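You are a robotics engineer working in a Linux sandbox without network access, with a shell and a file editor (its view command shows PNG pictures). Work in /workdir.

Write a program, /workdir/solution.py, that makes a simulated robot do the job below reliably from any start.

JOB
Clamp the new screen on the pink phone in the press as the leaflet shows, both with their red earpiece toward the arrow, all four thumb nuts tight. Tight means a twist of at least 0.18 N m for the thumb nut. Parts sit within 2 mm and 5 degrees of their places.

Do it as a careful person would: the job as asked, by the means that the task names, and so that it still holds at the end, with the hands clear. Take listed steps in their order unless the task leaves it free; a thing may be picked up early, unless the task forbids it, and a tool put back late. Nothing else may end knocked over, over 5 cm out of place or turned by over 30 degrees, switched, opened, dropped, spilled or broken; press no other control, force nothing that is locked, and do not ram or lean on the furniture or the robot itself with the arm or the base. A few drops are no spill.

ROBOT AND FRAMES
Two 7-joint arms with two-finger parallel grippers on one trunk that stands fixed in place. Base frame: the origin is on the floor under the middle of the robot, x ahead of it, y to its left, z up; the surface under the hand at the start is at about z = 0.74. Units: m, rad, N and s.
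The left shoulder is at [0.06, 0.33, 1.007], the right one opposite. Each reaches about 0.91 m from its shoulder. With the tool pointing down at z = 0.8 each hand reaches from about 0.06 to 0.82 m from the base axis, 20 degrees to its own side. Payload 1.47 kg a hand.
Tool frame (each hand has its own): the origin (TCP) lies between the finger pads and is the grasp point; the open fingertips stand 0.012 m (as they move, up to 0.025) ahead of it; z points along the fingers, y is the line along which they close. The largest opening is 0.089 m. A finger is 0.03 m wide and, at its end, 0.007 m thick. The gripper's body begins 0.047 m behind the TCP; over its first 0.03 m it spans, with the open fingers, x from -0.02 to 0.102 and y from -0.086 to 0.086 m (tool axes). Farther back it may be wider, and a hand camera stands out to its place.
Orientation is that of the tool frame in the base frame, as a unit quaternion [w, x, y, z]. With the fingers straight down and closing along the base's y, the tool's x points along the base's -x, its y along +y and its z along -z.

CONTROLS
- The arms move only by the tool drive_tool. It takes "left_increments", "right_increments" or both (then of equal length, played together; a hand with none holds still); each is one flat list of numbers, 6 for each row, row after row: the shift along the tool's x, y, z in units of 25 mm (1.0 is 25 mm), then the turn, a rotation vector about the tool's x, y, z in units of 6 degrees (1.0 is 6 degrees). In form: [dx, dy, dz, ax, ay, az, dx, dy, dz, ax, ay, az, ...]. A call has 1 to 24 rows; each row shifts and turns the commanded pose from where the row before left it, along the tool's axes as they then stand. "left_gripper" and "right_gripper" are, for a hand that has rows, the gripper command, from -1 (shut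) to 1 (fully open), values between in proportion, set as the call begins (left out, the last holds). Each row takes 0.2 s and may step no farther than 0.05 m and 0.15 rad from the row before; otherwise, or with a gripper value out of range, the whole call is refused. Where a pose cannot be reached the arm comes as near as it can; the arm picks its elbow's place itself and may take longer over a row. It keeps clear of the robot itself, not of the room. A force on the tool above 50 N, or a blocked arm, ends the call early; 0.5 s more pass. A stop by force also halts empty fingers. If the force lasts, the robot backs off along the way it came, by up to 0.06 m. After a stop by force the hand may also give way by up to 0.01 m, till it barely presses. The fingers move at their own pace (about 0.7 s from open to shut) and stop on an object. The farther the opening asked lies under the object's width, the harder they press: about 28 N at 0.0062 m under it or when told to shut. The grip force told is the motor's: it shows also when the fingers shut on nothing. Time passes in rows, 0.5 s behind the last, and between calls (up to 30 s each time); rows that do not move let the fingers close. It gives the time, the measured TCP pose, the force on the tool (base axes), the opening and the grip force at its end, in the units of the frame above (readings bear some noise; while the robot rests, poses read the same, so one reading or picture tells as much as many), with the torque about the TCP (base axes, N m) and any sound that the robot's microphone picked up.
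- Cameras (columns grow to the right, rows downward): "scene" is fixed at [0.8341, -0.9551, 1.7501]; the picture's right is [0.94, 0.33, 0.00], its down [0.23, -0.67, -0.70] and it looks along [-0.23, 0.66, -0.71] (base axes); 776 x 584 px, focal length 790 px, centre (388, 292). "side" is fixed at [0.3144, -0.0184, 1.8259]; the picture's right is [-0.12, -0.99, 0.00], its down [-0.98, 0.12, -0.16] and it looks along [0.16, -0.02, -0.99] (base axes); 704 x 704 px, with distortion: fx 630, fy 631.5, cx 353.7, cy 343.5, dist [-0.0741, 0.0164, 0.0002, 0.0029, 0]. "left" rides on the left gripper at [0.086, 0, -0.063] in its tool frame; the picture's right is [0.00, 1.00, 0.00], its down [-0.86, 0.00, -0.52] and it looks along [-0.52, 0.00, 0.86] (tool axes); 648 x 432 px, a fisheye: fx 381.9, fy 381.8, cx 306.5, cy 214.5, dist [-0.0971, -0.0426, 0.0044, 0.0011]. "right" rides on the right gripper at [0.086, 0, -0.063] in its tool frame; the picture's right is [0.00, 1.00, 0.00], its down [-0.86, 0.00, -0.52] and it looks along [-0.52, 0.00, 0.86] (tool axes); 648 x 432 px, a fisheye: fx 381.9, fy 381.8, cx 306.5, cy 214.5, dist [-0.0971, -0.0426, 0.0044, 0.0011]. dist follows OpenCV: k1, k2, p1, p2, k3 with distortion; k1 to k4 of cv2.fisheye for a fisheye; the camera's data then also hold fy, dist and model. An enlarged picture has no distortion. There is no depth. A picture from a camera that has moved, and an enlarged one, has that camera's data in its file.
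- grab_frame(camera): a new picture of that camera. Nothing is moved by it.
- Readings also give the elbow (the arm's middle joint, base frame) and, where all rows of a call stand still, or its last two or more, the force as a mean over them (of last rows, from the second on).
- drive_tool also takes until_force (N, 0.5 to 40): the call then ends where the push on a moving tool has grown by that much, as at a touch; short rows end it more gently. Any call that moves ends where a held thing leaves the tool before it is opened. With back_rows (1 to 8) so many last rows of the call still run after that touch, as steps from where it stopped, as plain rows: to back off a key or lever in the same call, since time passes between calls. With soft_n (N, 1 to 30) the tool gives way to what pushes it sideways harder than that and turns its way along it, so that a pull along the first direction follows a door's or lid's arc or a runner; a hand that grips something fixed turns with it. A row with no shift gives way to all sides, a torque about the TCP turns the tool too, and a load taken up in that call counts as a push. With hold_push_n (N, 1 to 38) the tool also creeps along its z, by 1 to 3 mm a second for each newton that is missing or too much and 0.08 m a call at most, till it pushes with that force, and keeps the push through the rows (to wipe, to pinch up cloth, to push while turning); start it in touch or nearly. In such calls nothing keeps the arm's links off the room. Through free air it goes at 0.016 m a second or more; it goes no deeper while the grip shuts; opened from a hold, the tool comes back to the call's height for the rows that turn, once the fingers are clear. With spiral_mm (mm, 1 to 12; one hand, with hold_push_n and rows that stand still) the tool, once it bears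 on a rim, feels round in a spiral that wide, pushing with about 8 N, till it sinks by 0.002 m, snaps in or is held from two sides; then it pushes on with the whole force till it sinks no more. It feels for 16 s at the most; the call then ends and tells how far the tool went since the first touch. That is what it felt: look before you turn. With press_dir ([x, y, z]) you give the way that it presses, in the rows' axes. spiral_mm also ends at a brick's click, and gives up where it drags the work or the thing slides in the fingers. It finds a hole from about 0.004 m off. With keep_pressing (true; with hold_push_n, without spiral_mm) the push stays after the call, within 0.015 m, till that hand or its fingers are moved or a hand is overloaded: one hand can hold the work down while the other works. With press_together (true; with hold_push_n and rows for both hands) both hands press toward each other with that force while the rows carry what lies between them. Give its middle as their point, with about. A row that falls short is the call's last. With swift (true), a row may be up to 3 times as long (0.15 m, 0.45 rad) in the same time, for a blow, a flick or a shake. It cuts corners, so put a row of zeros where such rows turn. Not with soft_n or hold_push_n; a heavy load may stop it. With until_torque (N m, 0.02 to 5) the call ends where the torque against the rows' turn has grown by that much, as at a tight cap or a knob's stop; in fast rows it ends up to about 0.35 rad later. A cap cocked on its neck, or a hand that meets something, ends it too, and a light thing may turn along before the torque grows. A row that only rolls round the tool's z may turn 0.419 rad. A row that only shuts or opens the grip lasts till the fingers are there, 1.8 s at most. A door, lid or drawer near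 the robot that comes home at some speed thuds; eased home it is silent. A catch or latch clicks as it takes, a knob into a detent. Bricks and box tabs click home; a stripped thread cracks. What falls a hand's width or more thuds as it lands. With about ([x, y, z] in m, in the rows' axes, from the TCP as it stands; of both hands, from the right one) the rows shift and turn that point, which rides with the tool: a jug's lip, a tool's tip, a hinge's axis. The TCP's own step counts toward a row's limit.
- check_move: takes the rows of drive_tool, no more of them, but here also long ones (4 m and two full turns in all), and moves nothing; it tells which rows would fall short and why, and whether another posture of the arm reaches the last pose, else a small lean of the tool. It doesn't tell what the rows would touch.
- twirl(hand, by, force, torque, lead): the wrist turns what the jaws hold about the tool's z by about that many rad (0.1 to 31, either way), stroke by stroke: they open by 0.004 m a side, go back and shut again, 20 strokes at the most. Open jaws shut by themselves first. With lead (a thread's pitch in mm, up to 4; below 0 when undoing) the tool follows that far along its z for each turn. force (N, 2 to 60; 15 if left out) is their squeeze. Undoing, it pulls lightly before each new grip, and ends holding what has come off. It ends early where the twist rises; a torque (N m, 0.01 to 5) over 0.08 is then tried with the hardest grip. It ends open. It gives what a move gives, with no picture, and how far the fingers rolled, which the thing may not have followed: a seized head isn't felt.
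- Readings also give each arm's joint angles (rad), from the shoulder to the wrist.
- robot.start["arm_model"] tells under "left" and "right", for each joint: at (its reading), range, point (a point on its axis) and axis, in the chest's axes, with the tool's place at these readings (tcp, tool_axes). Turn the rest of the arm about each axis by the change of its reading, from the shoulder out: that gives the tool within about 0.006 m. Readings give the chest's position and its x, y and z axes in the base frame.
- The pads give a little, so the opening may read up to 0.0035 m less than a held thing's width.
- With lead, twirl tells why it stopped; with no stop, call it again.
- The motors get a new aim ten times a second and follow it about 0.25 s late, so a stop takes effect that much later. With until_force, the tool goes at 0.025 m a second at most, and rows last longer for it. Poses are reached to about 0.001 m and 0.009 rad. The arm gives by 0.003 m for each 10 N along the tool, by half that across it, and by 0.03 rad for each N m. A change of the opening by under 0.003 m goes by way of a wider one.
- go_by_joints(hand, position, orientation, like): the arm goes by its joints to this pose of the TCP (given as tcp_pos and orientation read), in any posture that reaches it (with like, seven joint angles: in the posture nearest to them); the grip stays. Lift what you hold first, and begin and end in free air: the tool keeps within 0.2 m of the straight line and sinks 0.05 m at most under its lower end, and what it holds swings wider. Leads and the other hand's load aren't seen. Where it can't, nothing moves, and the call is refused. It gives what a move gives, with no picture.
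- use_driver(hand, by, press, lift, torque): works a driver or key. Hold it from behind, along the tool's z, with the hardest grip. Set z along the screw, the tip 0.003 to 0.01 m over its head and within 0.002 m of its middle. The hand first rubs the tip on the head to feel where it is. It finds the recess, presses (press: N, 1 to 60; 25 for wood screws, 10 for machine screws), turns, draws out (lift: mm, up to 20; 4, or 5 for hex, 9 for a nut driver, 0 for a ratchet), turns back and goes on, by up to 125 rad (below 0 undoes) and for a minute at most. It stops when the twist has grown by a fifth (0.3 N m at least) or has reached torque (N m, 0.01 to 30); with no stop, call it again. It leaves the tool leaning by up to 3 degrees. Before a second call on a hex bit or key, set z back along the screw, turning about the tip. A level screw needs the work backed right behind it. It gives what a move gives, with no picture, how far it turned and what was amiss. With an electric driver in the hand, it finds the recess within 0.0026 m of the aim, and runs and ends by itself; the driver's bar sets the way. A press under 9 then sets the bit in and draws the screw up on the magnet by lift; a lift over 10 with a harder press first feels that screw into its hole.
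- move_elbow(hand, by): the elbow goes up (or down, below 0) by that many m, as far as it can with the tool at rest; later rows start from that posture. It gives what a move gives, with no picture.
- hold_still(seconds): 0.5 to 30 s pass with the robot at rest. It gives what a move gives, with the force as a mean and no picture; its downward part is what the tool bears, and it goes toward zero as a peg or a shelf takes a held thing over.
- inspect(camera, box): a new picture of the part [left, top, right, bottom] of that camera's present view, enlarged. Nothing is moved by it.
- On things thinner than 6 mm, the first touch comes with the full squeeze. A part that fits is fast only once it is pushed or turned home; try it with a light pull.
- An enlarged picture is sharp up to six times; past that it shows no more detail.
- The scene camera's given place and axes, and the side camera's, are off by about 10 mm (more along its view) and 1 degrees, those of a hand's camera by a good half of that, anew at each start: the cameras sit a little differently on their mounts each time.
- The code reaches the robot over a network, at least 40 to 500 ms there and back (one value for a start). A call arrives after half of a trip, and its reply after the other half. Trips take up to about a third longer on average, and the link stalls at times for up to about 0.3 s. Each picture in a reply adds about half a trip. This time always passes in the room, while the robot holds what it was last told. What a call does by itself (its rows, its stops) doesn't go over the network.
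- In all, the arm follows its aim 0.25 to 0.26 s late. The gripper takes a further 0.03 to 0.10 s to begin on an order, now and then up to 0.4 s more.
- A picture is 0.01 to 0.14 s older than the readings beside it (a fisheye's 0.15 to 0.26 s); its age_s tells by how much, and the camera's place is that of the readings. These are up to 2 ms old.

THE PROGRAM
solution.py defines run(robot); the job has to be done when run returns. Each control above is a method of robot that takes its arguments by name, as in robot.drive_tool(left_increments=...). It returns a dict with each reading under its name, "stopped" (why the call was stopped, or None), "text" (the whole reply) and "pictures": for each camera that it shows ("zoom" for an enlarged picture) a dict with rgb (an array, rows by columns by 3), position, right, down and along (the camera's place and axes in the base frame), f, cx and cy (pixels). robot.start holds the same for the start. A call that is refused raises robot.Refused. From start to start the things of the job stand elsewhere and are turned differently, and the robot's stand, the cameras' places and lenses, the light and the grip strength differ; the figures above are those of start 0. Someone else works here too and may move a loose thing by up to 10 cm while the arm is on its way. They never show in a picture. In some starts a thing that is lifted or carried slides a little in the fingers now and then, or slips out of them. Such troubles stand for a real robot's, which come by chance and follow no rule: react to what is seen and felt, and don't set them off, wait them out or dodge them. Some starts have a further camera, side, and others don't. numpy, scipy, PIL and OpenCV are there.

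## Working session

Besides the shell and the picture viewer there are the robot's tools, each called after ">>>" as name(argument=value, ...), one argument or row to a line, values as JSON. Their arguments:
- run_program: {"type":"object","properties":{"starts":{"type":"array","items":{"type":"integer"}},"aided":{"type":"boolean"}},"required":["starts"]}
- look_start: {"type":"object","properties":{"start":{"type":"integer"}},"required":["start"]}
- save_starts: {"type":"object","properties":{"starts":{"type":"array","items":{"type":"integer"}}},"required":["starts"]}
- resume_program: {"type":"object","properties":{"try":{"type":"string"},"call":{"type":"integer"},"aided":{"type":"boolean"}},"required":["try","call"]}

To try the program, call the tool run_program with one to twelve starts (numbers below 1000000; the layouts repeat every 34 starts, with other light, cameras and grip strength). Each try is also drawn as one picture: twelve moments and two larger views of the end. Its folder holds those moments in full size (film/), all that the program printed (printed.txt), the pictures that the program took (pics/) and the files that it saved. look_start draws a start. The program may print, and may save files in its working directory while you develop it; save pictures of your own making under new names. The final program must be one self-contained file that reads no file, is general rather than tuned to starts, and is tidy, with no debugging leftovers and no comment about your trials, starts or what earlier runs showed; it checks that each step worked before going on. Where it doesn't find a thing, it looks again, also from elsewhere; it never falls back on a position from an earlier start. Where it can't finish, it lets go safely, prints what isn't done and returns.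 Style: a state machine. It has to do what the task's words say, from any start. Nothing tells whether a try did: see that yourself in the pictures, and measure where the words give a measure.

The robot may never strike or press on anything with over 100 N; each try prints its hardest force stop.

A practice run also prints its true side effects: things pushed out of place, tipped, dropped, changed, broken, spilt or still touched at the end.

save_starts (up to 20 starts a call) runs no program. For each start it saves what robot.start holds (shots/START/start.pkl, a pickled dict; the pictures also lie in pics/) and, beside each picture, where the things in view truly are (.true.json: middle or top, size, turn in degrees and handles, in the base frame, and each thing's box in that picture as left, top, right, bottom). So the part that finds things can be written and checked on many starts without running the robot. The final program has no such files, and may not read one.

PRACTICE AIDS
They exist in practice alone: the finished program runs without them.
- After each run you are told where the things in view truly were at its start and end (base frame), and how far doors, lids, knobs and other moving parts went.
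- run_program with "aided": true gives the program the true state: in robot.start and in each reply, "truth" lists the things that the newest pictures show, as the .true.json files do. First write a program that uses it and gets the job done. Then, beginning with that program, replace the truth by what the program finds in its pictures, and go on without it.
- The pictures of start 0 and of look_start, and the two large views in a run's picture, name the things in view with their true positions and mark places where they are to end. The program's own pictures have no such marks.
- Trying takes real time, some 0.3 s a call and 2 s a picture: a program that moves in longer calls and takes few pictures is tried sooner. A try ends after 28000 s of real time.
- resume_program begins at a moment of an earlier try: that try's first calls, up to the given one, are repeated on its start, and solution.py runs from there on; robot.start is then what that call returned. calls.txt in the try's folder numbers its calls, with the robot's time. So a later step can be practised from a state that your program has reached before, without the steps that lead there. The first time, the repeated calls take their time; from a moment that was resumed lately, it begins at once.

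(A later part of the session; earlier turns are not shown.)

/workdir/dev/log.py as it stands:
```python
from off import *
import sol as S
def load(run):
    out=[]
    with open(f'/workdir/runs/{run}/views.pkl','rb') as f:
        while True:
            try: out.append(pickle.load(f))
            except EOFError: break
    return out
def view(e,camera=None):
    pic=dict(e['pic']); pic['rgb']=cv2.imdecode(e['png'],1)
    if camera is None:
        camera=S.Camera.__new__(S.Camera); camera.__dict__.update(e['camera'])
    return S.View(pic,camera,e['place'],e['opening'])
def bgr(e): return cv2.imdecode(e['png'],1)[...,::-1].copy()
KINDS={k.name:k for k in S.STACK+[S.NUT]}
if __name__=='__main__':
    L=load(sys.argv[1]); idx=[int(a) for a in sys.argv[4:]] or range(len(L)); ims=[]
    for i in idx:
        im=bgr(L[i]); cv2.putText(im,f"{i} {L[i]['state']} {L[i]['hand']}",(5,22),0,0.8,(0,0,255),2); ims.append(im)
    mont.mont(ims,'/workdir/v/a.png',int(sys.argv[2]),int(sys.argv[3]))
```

```bash
cd /workdir && wc -l runs/013_*/trace.txt && cut -c1-230 runs/013_start1/trace.txt | sed -n 1,140p
```

```text
   390 runs/013_start1/trace.txt
   818 runs/013_start11/trace.txt
   382 runs/013_start12/trace.txt
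   364 runs/013_start16/trace.txt
   347 runs/013_start3/trace.txt
   341 runs/013_start4/trace.txt
   381 runs/013_start5/trace.txt
   367 runs/013_start6/trace.txt
   358 runs/013_start8/trace.txt
  3748 total
[c0 0s/0s] SURVEY  left
[c4 18s/2s] CALIBRATE  left
   press [579.81  44.89 739.91] y89.8 t0.0 leaflet [750.    78.   739.91] y-2.0 t0.0 [(array([-1.26,  1.53,  9.85]), array([-0.04, -6.11,  6.2 ])), (array([ 5.99,  6.4 , -5.57]), array([3.26, 6.56, 2.67]))]
[c61 105s/100s] NEXT_PART  left
[c61 105s/100s] FIND green silicone pad left
   found [529.18 271.36 750.6 ] y89.8 t0.5
[c61 106s/100s] APPROACH green silicone pad left
   measure #23 [531.11 269.38 753.37] y89.1 t0.1 share 0.93 err [-0.89 -0.61  0.87] truth y-91.0 t0 
   grasp left [531.13 269.41 775.46] y-90.9 t0.1 in part [-0.   0.  22.1] y-180.0 t0.0 stretch 0.399
[c67 118s/118s] GRASP green silicone pad left
   settle 1 calls [0.46 0.44 0.24] [ 0.37 -5.72  4.95] 
   measure #24 [531.07 269.44 752.91] y89.1 t0.1 share 0.98 err [-0.93 -0.56  0.41] truth y-91.0 t0 
   settle 1 calls [-0.21  0.17  0.33] [-2.41 -0.03 -0.71] 
   tool [531.  268.6 801.6] y-91.0 t0.5 w 0.0579 j [0.356, 0.281, -0.225, 2.22, 0.094, 0.644, -1.524]
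[c74 126s/130s] CARRY green silicone pad left
   measure #25 [531.05 269.89 778.65] y88.9 t0.9 share 0.93 err [ 0.09 -0.12  0.15] truth y-91.0 t1 hold [-1.23  0.3  23.05] y-179.9 t1.2
[c76 131s/131s] SEAT green silicone pad left
   measure #26 [579.69  43.81 783.54] y89.5 t0.6 share 0.88 err [-0.29 -0.19  0.04] truth y-90.0 t0 hold [-1.27  0.27 23.07] y-179.8 t1.4
   settle 6 calls [-0.12  0.3   0.33] [-3.57 -1.5  -5.43] 
   measure #27 [580.13  44.41 775.16] y89.5 t0.4 share 0.92 err [ 0.12 -0.59 -0.34] truth y-90.0 t0 hold [-1.19  0.3  23.04] y-179.8 t1.2
      call 88 drive_tool {'until_force': 5} ['TOUCH'] [0.5791, 0.0437, 0.775] F [0.2, -0.7, -0.3] T [-0.04, 0.04, -0.01] w 0.0579
   lower gap 0.1 [579.36  45.05 751.97] y89.4 t0.2 F [0.2, -0.7, -0.3]
   tool [576.1  43.4 834.3] y-90.3 t1.6 w 0.0669 j [0.607, 0.534, -0.112, 1.714, 0.051, 0.878, -1.098]
[c90 146s/149s] CHECK green silicone pad left
   measure #28 [579.16  44.18 752.22] y89.5 t0.5 share 0.83 err [-0.84 -0.84  0.72] truth y-90.0 t0 
the green silicone pad is in place
   miss [-0.71  0.65  0.31] y-0.2 t0.5
[c92 148s/150s] NEXT_PART green silicone pad left
[c92 148s/150s] FIND pink phone left
   found [623.35 270.18 752.76] y94.3 t0.4
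[c92 151s/150s] APPROACH pink phone left
   measure #30 [623.18 270.55 753.41] y94.4 t0.1 share 0.83 err [-0.82 -0.45  0.41] truth y-85.0 t0 
   grasp left [623.22 270.54 776.31] y-85.6 t0.1 in part [-0.   0.  22.9] y180.0 t0.0 stretch 0.491
[c97 163s/160s] GRASP pink phone left
   settle 2 calls [ 0.38 -0.15  0.59] [ 3.72 -3.04  1.88] 
   measure #31 [623.32 270.59 753.23] y94.4 t0.3 share 0.78 err [-0.67 -0.42  0.23] truth y-85.0 t0 
   settle 3 calls [ 0.25  0.09 -0.41] [-1.93 -3.25 -6.6 ] 
   tool [623.1 271.3 800.4] y-86.0 t0.2 w 0.0579 j [0.269, 0.534, -0.187, 1.826, 0.136, 0.792, -1.487]
[c107 176s/175s] CARRY pink phone left
   measure #32 [623.12 270.76 777.77] y94.3 t0.5 share 0.73 err [ 0.15 -0.27 -0.23] truth y-85.0 t0 hold [ 0.4   0.21 22.83] y179.8 t0.6
[c109 181s/176s] SEAT pink phone left
   measure #33 [579.02  46.53 784.81] y89.6 t0.2 share 0.78 err [ 0.01 -0.47 -0.19] truth y-90.0 t0 hold [ 0.49  0.2  22.7 ] y179.9 t0.6
   settle 4 calls [ 0.25 -0.17  0.1 ] [-2.3  -0.87 -1.72] 
   measure #34 [579.9   45.04 775.15] y89.7 t0.3 share 0.75 err [-0.12  0.04  0.15] truth y-90.0 t0 hold [ 0.39  0.21 22.85] y179.8 t0.5
      call 119 drive_tool {'until_force': 5} ['TOUCH'] [0.5804, 0.0449, 0.7799] F [0.1, 0.6, 0.5] T [0.05, 0.02, 0.02] w 0.0579
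   lower gap 0.1 [580.32  44.38 757.05] y89.7 t0.1 F [0.1, 0.6, 0.5]
   tool [580.4  45.4 839.5] y-90.3 t0.9 w 0.0679 j [0.567, 0.538, -0.082, 1.688, 0.065, 0.906, -1.121]
[c121 202s/194s] CHECK pink phone left
   measure #35 [580.19  44.16 757.33] y89.7 t0.0 share 0.81 err [-0.81 -0.84  0.33] truth y-90.0 t0 
the pink phone is in place
   miss [-0.73 -0.38  0.43] y-0.0 t0.0
[c123 207s/195s] NEXT_PART pink phone left
[c123 207s/195s] FIND new screen left
   found [437.02 269.18 752.61] y88.7 t0.9
[c123 208s/195s] APPROACH new screen left
   measure #37 [439.06 268.11 753.31] y89.0 t0.1 share 0.51 err [-0.94 -0.89  0.81] truth y-91.0 t0 
   grasp left [439.06 268.07 774.71] y-91.0 t0.1 in part [-0.  -0.  21.4] y-180.0 t0.0 stretch 0.308
[c128 224s/204s] GRASP new screen left
   settle 2 calls [-0.21  0.34 -0.  ] [-0.1   3.56 -2.28] 
   measure #38 [439.17 268.53 752.82] y89.0 t0.1 share 0.58 err [-0.83 -0.47  0.32] truth y-91.0 t0 
   settle 3 calls [-0.27 -0.06  0.69] [ 2.68 -2.12 -2.28] 
GRASP: the fingers did not close on the new screen
[c137 235s/219s] RECOVER new screen left
[c141 238s/224s] FIND new screen left
   found [466.3  267.47 750.88] y90.7 t10.2
[c141 239s/224s] APPROACH new screen left
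   measure #41 [465.98 267.66 751.11] y90.8 t10.5 share 0.80 err [-0.75 -0.34 -0.41] truth y-89.0 t10 
APPROACH: the new screen lies where no grasp fits
[c146 246s/229s] RECOVER new screen left
[c150 249s/234s] FIND new screen left
   found [466.19 267.54 751.16] y90.7 t9.6
[c150 250s/234s] APPROACH new screen left
   measure #44 [466.02 267.53 751.42] y90.7 t10.4 share 0.69 err [-0.71 -0.48 -0.1 ] truth y-89.0 t10 
   grasp left [469.68 282.48 774.01] y-89.3 t10.4 in part [15.01  0.27 22.85] y-180.0 t0.0 stretch 0.383
[c155 260s/240s] GRASP new screen left
   settle 2 calls [-0.82 -0.4  -0.07] [-4.3   0.81 -0.61] 
   measure #45 [466.02 267.46 751.2 ] y90.8 t10.6 share 0.73 err [-0.7  -0.54 -0.32] truth y-89.0 t10 
   settle 1 calls [ 0.33 -0.33  0.23] [-4.3   0.81 -0.61] 
GRASP: the fingers did not close on the new screen
[c162 267s/251s] RECOVER new screen left
[c166 271s/255s] FIND new screen left
   found [456.6  266.97 752.8 ] y90.3 t0.5
[c166 272s/255s] APPROACH new screen left
   measure #48 [456.43 267.49 753.04] y90.4 t0.9 share 0.68 err [-0.55  0.49  0.54] truth y-89.0 t1 
   grasp left [456.75 267.51 774.43] y90.4 t0.9 in part [ 0.   0.  21.4] y-0.0 t0.0 stretch 0.329
[c172 284s/267s] GRASP new screen left
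   settle 2 calls [ 0.32  0.32 -0.44] [2.11 3.44 2.26] 
   measure #49 [456.57 267.4  752.83] y90.3 t0.9 share 0.69 err [-0.41  0.4   0.33] truth y-89.0 t1 
   settle 1 calls [-0.09 -0.15  0.07] [ 0.69  1.96 -6.22] 
   tool [456.4 268.8 800.3] y90.0 t0.8 w 0.0581 j [0.363, 0.089, -0.209, 2.484, 0.044, 0.585, 1.688]
[c180 291s/280s] CARRY new screen left
   measure #50 [456.23 267.76 777.99] y90.0 t0.2 share 0.76 err [ 0.23  0.76 -0.51] truth y-90.0 t0 hold [-0.96  0.16 22.01] y-0.0 t0.8
[c182 295s/281s] SEAT new screen left
   measure #51 [580.4   44.16 783.7 ] y89.9 t0.2 share 0.75 err [0.4  0.16 0.2 ] truth y-90.0 t0 hold [-0.96  0.14 22.01] y-0.0 t0.8
   settle 5 calls [ 0.38 -0.04 -0.41] [ 3.41  1.14 -3.73] 
   measure #52 [579.98  44.67 774.35] y89.6 t0.1 share 0.77 err [-0.02  0.67 -0.15] truth y-90.0 t0 hold [-0.98  0.14 22.05] y-0.0 t0.8
   lower gap -0.1 [580.59  44.49 764.85] y89.6 t0.1 F [-0.5, 0.5, 2.4]
   tool [580.5  46.7 844.5] y90.0 t0.7 w 0.067 j [0.609, 0.546, -0.136, 1.656, 0.098, 0.953, 2.007]
[c195 311s/298s] CHECK new screen left
   measure #53 [579.87  44.77 764.99] y90.1 t0.2 share 0.73 err [-0.12 -0.22  0.49] truth y-90.0 t0 
the new screen is in place
   miss [-0.12 -0.06  0.08] y0.3 t0.2
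[c197 314s/299s] NEXT_PART new screen left
[c197 314s/299s] FIND yellow foam pad left
   found [ 512.99 -185.16  752.64] y92.1 t0.4
[c197 317s/299s] APPROACH yellow foam pad left
   measure #55 [ 514.9  -184.86  753.  ] y92.2 t0.1 share 0.98 err [-0.1   0.15 -0.  ] truth y-88.0 t0 
   grasp right [ 514.89 -184.83  775.89] y92.2 t0.1 in part [ 0.   0.  22.9] y-0.0 t0.0 stretch 0.402
[c203 328s/314s] GRASP yellow foam pad right
   settle 1 calls [0.2  0.19 0.01] [-1.7  -5.65  1.65] 
   measure #56 [ 515.18 -184.88  752.66] y92.2 t0.1 share 0.98 err [ 0.18  0.13 -0.34] truth y-88.0 t0 
   settle 2 calls [-0.02 -0.11  0.51] [3.84 0.11 1.65] 
   tool [ 515.1 -185.   800.2] y92.3 t0.1 w 0.0581 j [0.852, 0.335, -0.546, 2.203, 0.274, 0.668, -1.497]
[c211 336s/327s] CARRY yellow foam pad right
   measure #57 [ 515.4  -185.79  776.67] y92.2 t1.0 share 0.82 err [ 0.33  0.22 -0.33] truth y-88.0 t1 hold [-0.25  0.27 23.63] y0.1 t0.9
[c213 340s/328s] SEAT yellow foam pad right
   measure #58 [579.66  45.38 785.54] y89.9 t0.1 share 0.86 err [ 0.65  0.38 -0.46] truth y-90.0 t0 hold [-0.26  0.34 23.56] y0.3 t0.8
   settle 7 calls [-0.18  0.2   0.03] [-1.68  2.53  5.27] 
   measure #59 [579.48  44.83 774.76] y90.1 t0.3 share 0.81 err [ 0.49 -0.15 -0.24] truth y-90.0 t0 hold [-0.34  0.3  23.64] y0.2 t0.8
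   lower gap -0.2 [579.67  45.4  767.66] y90.0 t0.3 F [1.0, 0.2, 3.7]
   tool [580.9  45.2 848.4] y90.1 t0.6 w 0.0667 j [0.902, 0.752, -0.403, 1.356, 0.311, 1.105, -1.119]
[c228 359s/346s] CHECK yellow foam pad right
   measure #60 [579.67  45.5  768.16] y89.8 t0.1 share 0.95 err [-0.32  0.5   0.16] truth y-90.0 t0 
the yellow foam pad is in place
   miss [0.61 0.14 0.25] y0.1 t0.1
[c230 363s/347s] NEXT_PART yellow foam pad right
[c230 363s/347s] FIND pressure plate right
   found [ 762.73 -260.7   744.55] y17.3 t1.8
[c230 364s/347s] APPROACH pressure plate right
   measure #62 [ 768.51 -262.33  743.37] y20.3 t2.6 share 0.75 err [-0.72 -0.43 -0.64] truth y21.0 t3 
   grasp right [ 766.16 -262.63  788.03] y0.2 t9.4 in part [-4.11  1.5  44.5 ] y-20.0 t12.0 stretch 0.594
[c235 376s/356s] GRASP pressure plate right
   settle 1 calls [-0.56 -0.3  -0.99] [-3.38 -0.17  3.6 ] 
   measure #63 [ 768.74 -262.2   742.99] y20.3 t2.8 share 0.64 err [-0.42 -0.19 -1.03] truth y21.0 t3 
   settle 2 calls [-0.04 -0.47 -0.03] [ 1.26 -6.33 -4.02] 
   tool [ 762.5 -263.5  820.3] y-0.0 t9.8 w 0.0255 j [0.513, 0.977, -0.675, 1.225, 0.653, 0.972, -0.213]
[c243 385s/370s] CARRY pressure plate right
   measure #64 [ 764.81 -263.03  775.44] y20.4 t2.9 share 0.67 err [-0.33  0.04 -0.58] truth y21.0 t3 hold [-5.25  0.23 44.61] y-20.7 t12.6
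[c245 388s/371s] SEAT pressure plate right
   measure #65 [579.52  44.98 802.79] y89.7 t0.3 share 0.65 err [-0.41 -0.09 -1.21] truth y90.0 t0 hold [-5.29  0.24 44.74] y-20.6 t12.6
```

```bash
cd /workdir/dev && python3 log.py 013_start1 3 640 37 38 39 41 45 46 && cd .. && grep -n "drive_tool" runs/013_start1/calls.txt | sed -n 1,3p | cut -c1-300; sed -n 133,140p runs/013_start1/calls.txt | cut -c1-400
```

```text
5:5 16.0 s drive_tool
6:6 17.5 s drive_tool
7:7 22.9 s drive_tool
133 212.5 s inspect
134 216.3 s drive_tool
135 217.0 s drive_tool
136 217.8 s drive_tool
137 219.2 s drive_tool
138 220.9 s drive_tool
139 222.5 s drive_tool
140 223.6 s hold_still
```

View /workdir/v/a.png

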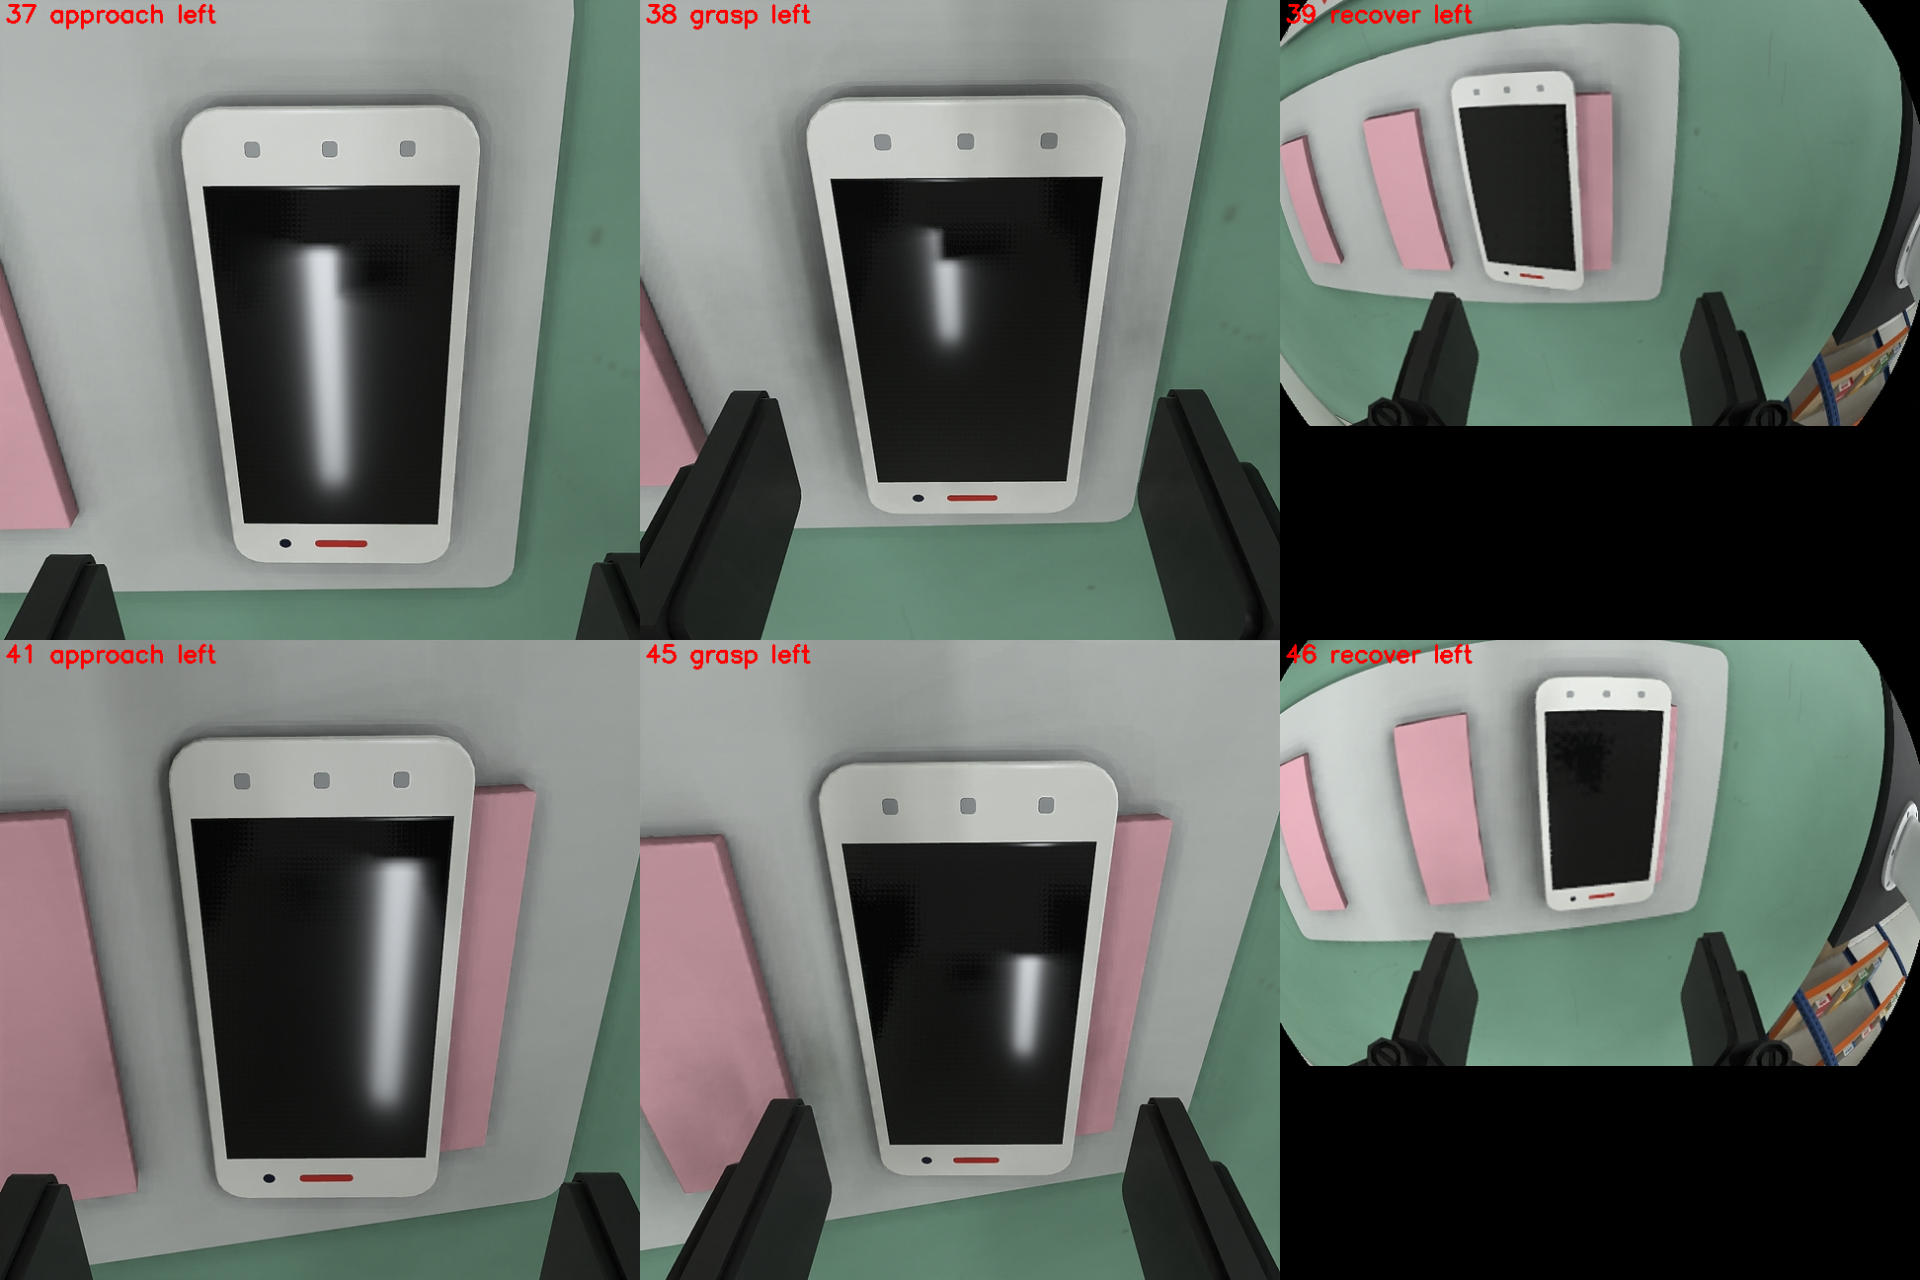

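```bash
cd /workdir && cut -c1-250 runs/013_start1/trace.txt | sed -n 141,390p | grep -v "settle [0-4] calls\|NEXT_PART\|in place"
```

```text
   settle 9 calls [0.09 0.18 0.3 ] [ 5.73  2.21 -8.47] 
   measure #66 [579.84  44.78 793.15] y89.3 t0.2 share 0.67 err [-0.13 -0.17 -0.85] truth y90.0 t0 hold [-5.31  0.26 44.75] y-20.6 t12.6
   lower gap -1.1 [580.11  44.78 774.78] y89.4 t0.2 F [0.2, 1.0, 0.9]
   tool [574.5  27.5 876. ] y69.1 t12.8 w 0.0349 j [0.942, 0.538, -0.447, 1.681, 0.489, 0.846, -0.941]
[c262 409s/392s] CHECK pressure plate right
   measure #67 [579.73  44.41 774.1 ] y89.5 t0.2 share 0.50 err [-0.25 -0.53 -1.9 ] truth y90.0 t0 
   miss [-0.48  0.08 -1.81] y-0.3 t0.2
[c264 412s/394s] FIND thumb nut right
   found [716.91 -94.66 740.06] y0.6 t12.6
[c264 412s/394s] APPROACH thumb nut right
   measure #69 [716.88 -96.46 743.4 ] y-9.8 t31.8 share 0.92 err [-0.02  0.49 -0.22] truth y61.0 t33 
   measure #71 [715.95 -96.21 743.42] y4.9 t31.3 share 0.94 err [-0.8   0.69 -0.18] truth y61.0 t33 
   measure #73 [715.63 -96.2  744.27] y-10.0 t32.2 share 0.93 err [-1.22  0.79  0.61] truth y61.0 t33 
   measure #75 [715.71 -96.17 743.63] y97.7 t31.4 share 0.95 err [-1.06  0.73  0.03] truth y61.0 t33 
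   measure #77 [716.08 -96.29 743.76] y-10.0 t32.0 share 0.93 err [-0.78  0.68  0.12] truth y61.0 t33 
APPROACH: no steady view of the thumb nut
[c291 472s/450s] RECOVER thumb nut left
[c295 476s/459s] FIND thumb nut left
   found [716.75 -92.95 741.06] y-3.6 t3.7
[c295 477s/459s] APPROACH thumb nut left
   measure #80 [716.58 -96.05 743.85] y-10.9 t31.0 share 0.92 err [-0.39  0.81  0.28] truth y61.0 t33 
   measure #82 [715.85 -96.36 743.35] y4.3 t31.5 share 0.94 err [-0.93  0.55 -0.26] truth y61.0 t33 
   grasp left [716.38 -80.56 772.85] y-70.7 t34.4 in part [-0.65 -1.86 33.41] y-80.0 t3.0 stretch 0.641
[c311 508s/495s] GRASP thumb nut left
   measure #83 [716.01 -96.61 744.1 ] y3.6 t31.3 share 0.92 err [-0.73  0.28  0.51] truth y61.0 t33 
   settle 6 calls [-0.05  0.53 -0.22] [ 1.03 -5.9   5.85] 
   tool [718.1 -55.  818. ] y-70.2 t34.7 w 0.0259 j [0.195, 1.164, 0.436, 0.873, 0.213, 0.951, -1.058]
[c325 521s/518s] CARRY thumb nut left
   measure #84 [716.53 -71.37 788.99] y13.2 t32.9 share 0.92 err [-0.21 -0.3  -0.71] truth y60.0 t33 hold [-3.1   0.41 33.26] y-90.2 t2.0
[c327 524s/519s] SET_ASIDE thumb nut left
      call 329 drive_tool {'until_force': 4} ['TOUCH'] [0.4505, -0.0101, 0.7733] F [-1.4, 0.4, 0.9] T [0.03, 0.03, 0.0] w 0.0259
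   lower gap 0.1 [448.46  -9.95 739.96] y89.7 t0.3 F [-1.4, 0.4, 0.9]
[c331 532s/531s] APPROACH thumb nut left
   measure #86 [448.76  -9.83 740.08] y0.5 t0.8 share 0.92 err [-0.21  0.26  0.58] truth y138.0 t0 
   grasp right [448.76  -9.83 768.66] y40.0 t0.0 in part [ 0.    0.   28.58] y40.0 t0.0 stretch 0.428
[c337 543s/544s] GRASP thumb nut right
   measure #87 [448.64  -9.78 740.25] y0.7 t1.3 share 0.88 err [-0.29  0.37  0.75] truth y138.0 t0 
   tool [447.8  -8.6 793.5] y40.1 t0.0 w 0.0256 j [1.192, 0.424, -0.515, 2.094, 0.321, 0.698, -0.234]
[c346 551s/558s] CARRY thumb nut right
   measure #88 [448.14  -8.98 765.16] y0.8 t1.6 share 0.79 err [ 0.17  0.22 -0.35] truth y138.0 t1 hold [ 0.05  0.44 29.24] y39.3 t1.6
[c348 554s/559s] SEAT thumb nut right
   measure #89 [624.68  96.63 803.46] y1.4 t0.4 share 0.88 err [ 0.7   0.59 -0.04] truth y137.0 t1 hold [ 1.14  0.45 28.36] y37.8 t1.4
   settle 9 calls [ 0.01 -0.59 -0.24] [8.34 3.05 2.36] 
   measure #90 [624.47  95.93 792.59] y3.0 t1.9 share 0.80 err [0.61 0.14 0.09] truth y140.0 t1 hold [ 1.28  0.55 28.42] y34.7 t2.8
   measure #91 [624.57  97.46 792.85] y130.3 t3.0 share 0.76 err [0.96 0.44 0.34] truth y149.0 t3 hold [ 2.17  0.32 28.57] y-95.7 t4.9
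   tool [622.   95.1 821.3] y34.4 t3.0 w 0.0247 j [0.859, 1.018, -0.424, 0.988, 0.419, 1.162, -0.134]
[c367 578s/578s] CARRY thumb nut right
   measure #92 [624.5   97.44 792.85] y130.3 t3.1 share 0.77 err [0.91 0.42 0.34] truth y149.0 t3 hold [ 2.11  0.3  28.58] y-95.7 t5.1
[c369 584s/584s] SET_ASIDE thumb nut right
      call 371 drive_tool {'until_force': 4} ['TOUCH'] [0.4441, 0.1302, 0.7692] F [-0.1, 0.6, -0.2] T [0.03, 0.02, 0.01] w 0.0247
   lower gap 1.0 [448.48 129.28 740.89] y89.8 t0.3 F [-0.1, 0.6, -0.2]
[c373 592s/594s] APPROACH thumb nut right
   measure #94 [447.82 129.64 740.21] y2.3 t0.4 share 0.93 err [-0.12 -0.36  0.71] truth y108.0 t0 
   grasp right [447.82 129.64 768.79] y50.0 t0.0 in part [ 0.    0.   28.58] y50.0 t0.0 stretch 0.525
[c378 599s/600s] GRASP thumb nut right
   measure #95 [447.9  129.87 740.35] y3.1 t1.0 share 0.93 err [ 0.03 -0.1   0.85] truth y108.0 t0 
   tool [447.  129.4 795.5] y49.8 t0.1 w 0.0253 j [1.211, 0.684, -0.415, 1.648, 0.335, 0.881, -0.204]
[c387 608s/614s] CARRY thumb nut right
   measure #96 [446.55 128.49 765.49] y2.4 t0.7 share 0.89 err [-0.36 -0.54 -1.01] truth y109.0 t1 hold [-1.03  0.17 29.71] y47.4 t0.7
[c389 610s/614s] SEAT thumb nut right
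   measure #97 [624.81  98.09 801.25] y-0.2 t1.3 share 0.87 err [0.95 0.18 0.75] truth y106.0 t0 hold [-0.17  0.17 28.75] y47.7 t1.6
   measure #98 [624.26  96.58 793.07] y0.1 t0.1 share 0.87 err [1.27 0.56 0.57] truth y106.0 t1 hold [ 0.08  0.19 28.54] y47.3 t1.6
      call 397 drive_tool {'until_force': 4} ['TOUCH'] [0.6228, 0.0958, 0.8187] F [0.0, 1.0, 0.3] T [0.0, 0.09, -0.01] w 0.0239
   lower gap 0.3 [623.79  95.89 790.17] y-0.0 t0.1 F [0.0, 1.0, 0.3]
   tool [622.8  95.8 818.7] y47.3 t1.6 w 0.0239 j [0.84, 1.049, -0.389, 0.922, 0.347, 1.199, -0.311]
[c397 623s/625s] START_NUT thumb nut right
      call 398 drive_tool {'hold_push_n': 5} [] [0.6228, 0.0959, 0.8187] F [-3.2, -3.5, 3.2] T [0.0, 0.09, -0.01] w 0.0239
      call 399 drive_tool {'hold_push_n': 4} [] [0.6223, 0.0967, 0.8186] F [-3.5, -2.2, 4.1] T [-0.04, 0.08, 0.01] w 0.0239
      call 400 drive_tool {'until_force': 3} ['TOUCH'] [0.6223, 0.0967, 0.8186] F [0.9, 0.3, 1.1] T [-0.04, 0.02, 0.04] w 0.0239
[c400 626s/629s] RUN_DOWN thumb nut right
      call 401 twirl {'by': 31.0, 'torque': 0.06} ['fingers rolled: 18.151', 'strokes: 7'] [0.6237, 0.0972, 0.8157] F [0.1, -0.2, -0.4] T [-0.01, 0.02, 0.0] w 0.0371
      call 402 twirl {'by': 15.149882128051406, 'torque': 0.06} ['fingers rolled: 13.596', 'strokes: 7'] [0.6236, 0.0969, 0.8136] F [1.4, -0.6, -0.2] T [0.01, -0.01, -0.02] w 0.0371
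      call 403 twirl {'by': 1.5538821280514057, 'torque': 0.06} ['fingers rolled: 1.553', 'strokes: 2'] [0.6243, 0.097, 0.8133] F [0.0, -0.3, -0.3] T [-0.01, 0.02, 0.0] w 0.0366
   tool [623.5  97.2 871.9] y-100.7 t1.7 w 0.0338 j [0.768, 1.019, -0.265, 0.791, 0.208, 1.333, 2.337]
[c405 726s/774s] CHECK thumb nut right
   measure #99 [623.89  97.28 783.89] y0.6 t2.3 share 0.85 err [-0.27  0.03 -0.62] truth y-34.0 t0 
   miss [-0.15  0.58 -6.02] y0.9 t2.3
[c407 728s/776s] FIND thumb nut right
   found [501.19  77.24 737.8 ] y4.1 t1.9
[c407 729s/776s] APPROACH thumb nut right
   measure #101 [500.77  78.11 740.04] y75.4 t3.2 share 0.61 err [ 0.16 -0.05  0.53] truth y136.0 t0 
   grasp left [496.77  78.11 768.62] y-0.0 t0.0 in part [-4.    0.   28.58] y-0.0 t0.0 stretch 0.428
[c413 746s/789s] GRASP thumb nut left
   measure #102 [488.22  74.57 751.16] y-180.0 t47.3 share 0.43 err [-7.27 -3.48 -0.92] truth y136.0 t0 
GRASP: the thumb nut has been moved
[c418 754s/800s] RECOVER thumb nut left
[c422 759s/806s] FIND thumb nut left
   found [498.82  78.11 734.75] y-1.2 t2.2
[c422 759s/806s] APPROACH thumb nut left
   measure #105 [500.19  78.1  739.  ] y-2.0 t2.2 share 0.59 err [-0.53  0.05 -0.51] truth y136.0 t0 
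   grasp right [496.19  78.1  767.58] y-0.0 t0.0 in part [-4.    0.   28.58] y-0.0 t0.0 stretch 0.521
[c428 772s/819s] GRASP thumb nut right
   measure #106 [499.4   78.06 737.73] y-0.6 t2.4 share 0.50 err [-1.92  0.04 -1.77] truth y136.0 t0 
   tool [496.7  78.4 792.1] y0.3 t0.2 w 0.0261 j [0.71, 0.639, 0.051, 1.667, -0.044, 0.84, 0.775]
[c436 783s/837s] CARRY thumb nut right
   measure #107 [500.97  77.73 764.11] y-3.4 t0.7 share 0.67 err [-0.06 -0.18 -0.39] truth y135.0 t1 hold [ 4.46  0.33 27.57] y3.8 t0.7
[c438 789s/838s] SET_ASIDE thumb nut right
      call 440 drive_tool {'until_force': 4} ['TOUCH'] [0.43, 0.0762, 0.7672] F [0.2, 0.2, 0.9] T [0.0, -0.02, 0.0] w 0.0261
   lower gap -0.3 [429.72  80.62 739.62] y89.6 t0.4 F [0.2, 0.2, 0.9]
[c442 798s/853s] APPROACH thumb nut right
   measure #109 [429.42  80.36 739.95] y2.0 t0.5 share 0.93 err [ 0.48 -0.62  0.45] truth y-132.0 t0 
   grasp right [429.42  80.36 768.53] y50.0 t0.0 in part [ 0.    0.   28.58] y50.0 t0.0 stretch 0.476
[c447 804s/858s] GRASP thumb nut right
   measure #110 [429.6   80.54 740.26] y1.9 t1.1 share 0.92 err [ 0.73 -0.38  0.76] truth y-132.0 t0 
   tool [428.6  81.3 793.9] y50.1 t0.1 w 0.0261 j [0.616, 0.513, 0.244, 1.894, -0.176, 0.754, 0.087]
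[c455 811s/870s] CARRY thumb nut right
   measure #111 [429.16  81.17 765.02] y1.3 t1.3 share 0.88 err [ 0.2  -0.67 -0.48] truth y-132.0 t1 hold [ 0.17  0.32 28.88] y48.6 t1.4
[c457 813s/872s] SEAT thumb nut right
   measure #112 [624.51  -7.09 802.88] y-30.4 t0.7 share 0.86 err [ 0.5  -0.18  0.38] truth y-163.0 t1 hold [ 1.16  0.35 28.05] y49.1 t1.0
   measure #113 [623.7   -7.11 792.66] y-30.3 t0.3 share 0.86 err [ 0.74 -0.1   0.16] truth y-162.0 t1 hold [ 1.29  0.32 27.96] y49.4 t1.1
      call 467 drive_tool {'until_force': 4} ['TOUCH'] [0.6228, -0.0077, 0.8179] F [0.7, 0.1, 0.2] T [0.01, 0.04, 0.02] w 0.0261
   lower gap 0.1 [624.47  -7.3  789.96] y-30.3 t0.2 F [0.7, 0.1, 0.2]
   tool [622.8  -7.7 817.9] y19.1 t0.9 w 0.0261 j [0.452, 0.757, 0.093, 1.388, -0.073, 0.984, 0.227]
[c467 825s/884s] START_NUT thumb nut right
      call 468 drive_tool {'hold_push_n': 5} [] [0.6228, -0.0077, 0.8178] F [-2.6, -0.8, 3.1] T [-0.03, 0.07, 0.01] w 0.0261
      call 469 drive_tool {'hold_push_n': 4} [] [0.6226, -0.0068, 0.8178] F [0.8, 0.4, 3.0] T [-0.04, 0.03, 0.02] w 0.0261
      call 470 drive_tool {'until_force': 3} ['TOUCH'] [0.6226, -0.0068, 0.8178] F [0.7, 0.2, 1.3] T [-0.03, 0.01, -0.01] w 0.0261
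[c470 828s/888s] RUN_DOWN thumb nut right
      call 471 twirl {'by': 31.0, 'torque': 0.06} ['fingers rolled: 17.802', 'strokes: 7'] [0.6236, -0.0076, 0.8154] F [0.0, -0.7, -0.6] T [0.01, -0.01, 0.02] w 0.0389
      call 472 twirl {'by': 15.146786753345957, 'torque': 0.06} ['fingers rolled: 15.149', 'strokes: 6'] [0.6234, -0.008, 0.8129] F [0.3, 0.4, 0.2] T [0.0, 0.0, 0.0] w 0.0389
   tool [622.1  -8.5 873.3] y-109.9 t1.4 w 0.0335 j [0.744, 0.702, -0.319, 1.353, 0.225, 1.1, 2.318]
[c474 902s/1014s] CHECK thumb nut right
   measure #114 [623.66  -6.89 784.46] y-26.5 t1.0 share 0.92 err [-0.35 -0.02 -0.04] truth y62.0 t0 
   miss [-0.14  0.39 -5.45] y3.7 t1.0
[c476 905s/1015s] FIND thumb nut right
   found [ 548.77 -359.85  742.4 ] y-0.5 t1.2
[c476 905s/1015s] APPROACH thumb nut right
   measure #116 [ 551.67 -388.8   739.93] y-2.7 t0.5 share 0.90 err [-0.26  0.22  0.43] truth y164.0 t0 
   grasp right [ 550.59 -388.61  768.48] y-10.0 t3.0 in part [-1.09  0.19 28.55] y-10.0 t3.0 stretch 0.405
[c481 916s/1024s] GRASP thumb nut right
   measure #117 [ 551.98 -389.05  739.99] y-3.1 t1.6 share 0.87 err [ 0.18 -0.09  0.48] truth y164.0 t0 
   tool [ 549.7 -388.1  795.9] y-10.4 t2.7 w 0.0253 j [0.11, 0.325, -0.227, 2.19, 0.119, 0.593, -0.021]
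[c490 925s/1038s] CARRY thumb nut right
   measure #118 [ 550.54 -388.46  766.57] y-2.1 t0.8 share 0.80 err [-0.4  -0.55 -0.93] truth y164.0 t0 hold [-0.26  0.17 29.25] y-8.3 t3.1
[c492 928s/1038s] SEAT thumb nut right
   measure #119 [536.39  97.34 802.73] y60.5 t1.1 share 0.88 err [0.25 0.32 0.23] truth y-135.0 t1 hold [ 0.45  0.32 28.75] y-9.0 t2.6
   settle 10 calls [-0.37 -0.03  0.37] [-2.12  0.46  4.49] 
   measure #120 [536.15  97.36 793.34] y61.3 t0.2 share 0.87 err [ 1.16  0.38 -0.16] truth y-135.0 t1 hold [ 0.6   0.38 28.61] y-10.3 t2.7
      call 508 drive_tool {'until_force': 4} ['TOUCH'] [0.5354, 0.0961, 0.8185] F [-0.5, -0.7, 0.8] T [-0.01, -0.03, 0.03] w 0.0253
   lower gap 0.0 [536.99  97.34 789.95] y61.3 t0.3 F [-0.5, -0.7, 0.8]
   tool [535.4  96.1 818.5] y51.0 t2.7 w 0.0253 j [0.63, 0.698, 0.127, 1.499, -0.096, 0.904, -0.105]
[c508 950s/1058s] START_NUT thumb nut right
      call 509 drive_tool {'hold_push_n': 5} [] [0.5354, 0.0961, 0.8185] F [1.3, -1.7, 2.5] T [-0.07, 0.0, -0.03] w 0.0253
      call 510 drive_tool {'hold_push_n': 4} [] [0.5354, 0.0963, 0.8182] F [1.1, -1.7, 3.1] T [-0.19, -0.08, 0.02] w 0.0259
      call 511 drive_tool {'until_force': 3} ['TOUCH'] [0.5354, 0.0963, 0.8182] F [1.7, 0.6, 0.6] T [0.01, -0.03, 0.02] w 0.0259
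[c511 953s/1062s] RUN_DOWN thumb nut right
      call 512 twirl {'by': 31.0, 'torque': 0.06} ['fingers rolled: 13.509', 'strokes: 7'] [0.536, 0.0961, 0.8164] F [0.9, 0.0, -0.9] T [0.0, 0.02, 0.0] w 0.0386
      call 513 twirl {'by': 18.005412850339983, 'torque': 0.06} ['fingers rolled: 15.202', 'strokes: 8'] [0.5345, 0.0952, 0.8134] F [0.4, 0.3, -0.1] T [0.01, 0.0, 0.01] w 0.0386
      call 514 twirl {'by': 2.803412850339983, 'torque': 0.06} ['fingers rolled: 2.81', 'strokes: 3'] [0.5353, 0.0966, 0.8141] F [1.4, 0.1, 0.3] T [-0.01, 0.02, 0.0] w 0.0367
   tool [534.   93.6 876.2] y-113.8 t3.0 w 0.0343 j [0.974, 0.63, -0.323, 1.47, 0.216, 1.023, 2.592]
[c516 1049s/1215s] CHECK thumb nut right
   measure #121 [535.42  96.73 784.87] y60.5 t0.6 share 0.92 err [-0.59 -0.35  0.37] truth y178.0 t0 
   miss [-0.62  0.36 -5.03] y0.8 t0.6
[c518 1051s/1216s] FIND thumb nut right
   found [405.96 -65.48 744.74] y-8.0 t10.2
[c518 1051s/1216s] APPROACH thumb nut right
   measure #123 [395.   -53.42 739.99] y7.0 t2.7 share 0.87 err [ 0.35 -0.5   0.48] truth y-86.0 t0 
   measure #125 [395.23 -53.58 740.08] y4.8 t0.2 share 0.89 err [ 0.23 -0.55  0.58] truth y-86.0 t0 
   grasp right [395.23 -53.58 768.67] y40.0 t0.0 in part [ 0.    0.   28.58] y40.0 t0.0 stretch 0.359
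[c529 1065s/1233s] GRASP thumb nut right
   measure #126 [395.45 -53.49 740.31] y4.5 t0.9 share 0.89 err [ 0.51 -0.38  0.81] truth y-86.0 t0 
   tool [395.  -52.6 795.3] y40.0 t0.1 w 0.0256 j [0.609, 0.187, 0.08, 2.37, -0.028, 0.586, 0.012]
[c540 1074s/1248s] CARRY thumb nut right
   measure #127 [394.69 -53.35 765.35] y6.0 t1.2 share 0.91 err [-0.21 -0.22 -0.15] truth y-86.0 t0 hold [-0.54  0.34 29.75] y34.1 t1.1
[c542 1076s/1249s] SEAT thumb nut right
   measure #128 [536.48  -6.92 802.68] y-0.4 t2.6 share 0.83 err [1.26 0.82 0.18] truth y-92.0 t2 hold [ 0.95  0.25 29.04] y34.2 t1.3
   settle 10 calls [0.35 0.68 0.53] [ 0.34 -1.22 -1.75] 
   measure #129 [534.97  -6.72 793.36] y-0.5 t0.5 share 0.84 err [0.96 0.34 0.86] truth y-92.0 t1 hold [ 0.98  0.38 28.92] y34.3 t1.2
      call 558 drive_tool {'until_force': 4} ['TOUCH'] [0.5355, -0.0073, 0.8193] F [-0.5, 0.3, -0.3] T [0.02, -0.04, -0.02] w 0.0245
   lower gap 0.5 [536.06  -7.51 790.36] y-0.6 t0.5 F [-0.5, 0.3, -0.3]
   tool [535.5  -7.3 819.3] y33.7 t1.3 w 0.0245 j [0.59, 0.534, 0.009, 1.747, -0.01, 0.883, 0.016]
[c558 1092s/1266s] START_NUT thumb nut right
      call 559 drive_tool {'hold_push_n': 5} [] [0.5355, -0.0073, 0.8193] F [1.1, -0.8, 3.3] T [0.05, 0.03, -0.02] w 0.0245
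      call 560 drive_tool {'hold_push_n': 4} [] [0.5355, -0.0066, 0.8192] F [2.7, -0.3, 1.8] T [0.14, -0.05, -0.02] w 0.0242
      call 561 drive_tool {'until_force': 3} ['TOUCH'] [0.5355, -0.0066, 0.8192] F [1.4, -0.6, 0.8] T [0.03, -0.01, 0.02] w 0.0242
[c561 1096s/1270s] RUN_DOWN thumb nut right
      call 562 twirl {'by': 31.0, 'torque': 0.06} ['fingers rolled: 18.326', 'strokes: 7'] [0.5367, -0.0067, 0.8165] F [0.7, -0.1, -0.7] T [0.04, 0.0, 0.01] w 0.0375
      call 563 twirl {'by': 14.974882128051405, 'torque': 0.06} ['fingers rolled: 14.975', 'strokes: 6'] [0.5363, -0.0071, 0.8146] F [-0.6, 0.4, 0.2] T [0.0, -0.02, 0.01] w 0.0375
   tool [536.8  -8.  875.5] y-115.3 t1.3 w 0.0344 j [0.918, 0.485, -0.389, 1.693, 0.216, 1.028, 2.464]
[c565 1180s/1401s] CHECK thumb nut right
   measure #130 [535.52  -7.22 784.68] y-4.2 t0.6 share 0.91 err [-0.49 -0.3   0.18] truth y132.0 t0 
   miss [-0.06 -0.3  -5.23] y-3.9 t0.6
[c567 1182s/1402s] TIGHTEN thumb nut right
      call 574 twirl {'by': 25.0, 'torque': 0.06} ['fingers rolled: 4.817', 'strokes: 4', 'stopped: the twist at the wrist rose to the torque asked for'] [0.5359, 0.0969, 0.8129] F [0.3, 0.9, -0.5] T [-0.02, 0.0, 0.0] w 0.0388
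      call 582 twirl {'by': 25.0, 'torque': 0.06} ['fingers rolled: 2.234', 'strokes: 3', 'stopped: the twist at the wrist rose to the torque asked for'] [0.6237, -0.0065, 0.8133] F [-0.1, 0.4, -0.5] T [0.03, 0.0, -0.02] w 0.0376
   settle 5 calls [-0.1   0.68 -0.59] [-0.   -0.    5.88] 
      call 593 twirl {'by': 25.0, 'torque': 0.06} ['fingers rolled: 2.234', 'strokes: 3', 'stopped: the twist at the wrist rose to the torque asked for'] [0.6241, 0.0967, 0.8125] F [-0.2, 0.9, -1.0] T [-0.01, -0.03, -0.04] w 0.0368
      call 601 twirl {'by': 25.0, 'torque': 0.06} ['fingers rolled: 2.478', 'strokes: 3', 'stopped: the twist at the wrist rose to the torque asked for'] [0.5361, -0.0073, 0.8129] F [-0.3, -0.1, -0.2] T [0.01, -0.03, -0.02] w 0.0388
      call 611 twirl {'by': 25.0, 'torque': 0.27} ['fingers rolled: 0.035', 'strokes: 2', 'stopped: the twist at the wrist rose to the torque asked for'] [0.5358, 0.0968, 0.8139] F [0.3, -0.9, 0.1] T [0.01, -0.01, -0.02] w 0.0382
      call 619 twirl {'by': 25.0, 'torque': 0.27} ['fingers rolled: 0.716', 'strokes: 2', 'stopped: the twist at the wrist rose to the torque asked for'] [0.6231, -0.0077, 0.8134] F [-0.2, 1.1, -0.6] T [0.0, -0.01, -0.01] w 0.0372
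   settle 5 calls [-0.31  0.14  0.01] [5.69 1.91 3.99] 
      call 630 twirl {'by': 25.0, 'torque': 0.27} ['fingers rolled: 1.082', 'strokes: 2', 'stopped: the twist at the wrist rose to the torque asked for'] [0.6238, 0.0967, 0.813] F [-0.7, 1.6, -0.6] T [-0.02, 0.01, 0.01] w 0.0392
      call 638 twirl {'by': 25.0, 'torque': 0.27} ['fingers rolled: 0.367', 'strokes: 2', 'stopped: the twist at the wrist rose to the torque asked for'] [0.5361, -0.0072, 0.8137] F [0.0, 0.1, -0.1] T [-0.02, 0.04, -0.01] w 0.0384
[c640 1333s/1610s] PROVE thumb nut right
a thumb nut holds 0.26 N m
a thumb nut holds 0.27 N m
a thumb nut holds 0.28 N m
a thumb nut holds 0.27 N m
[c699 1393s/1678s] PARK thumb nut right
the screen is clamped
real 1395s calls 700
```

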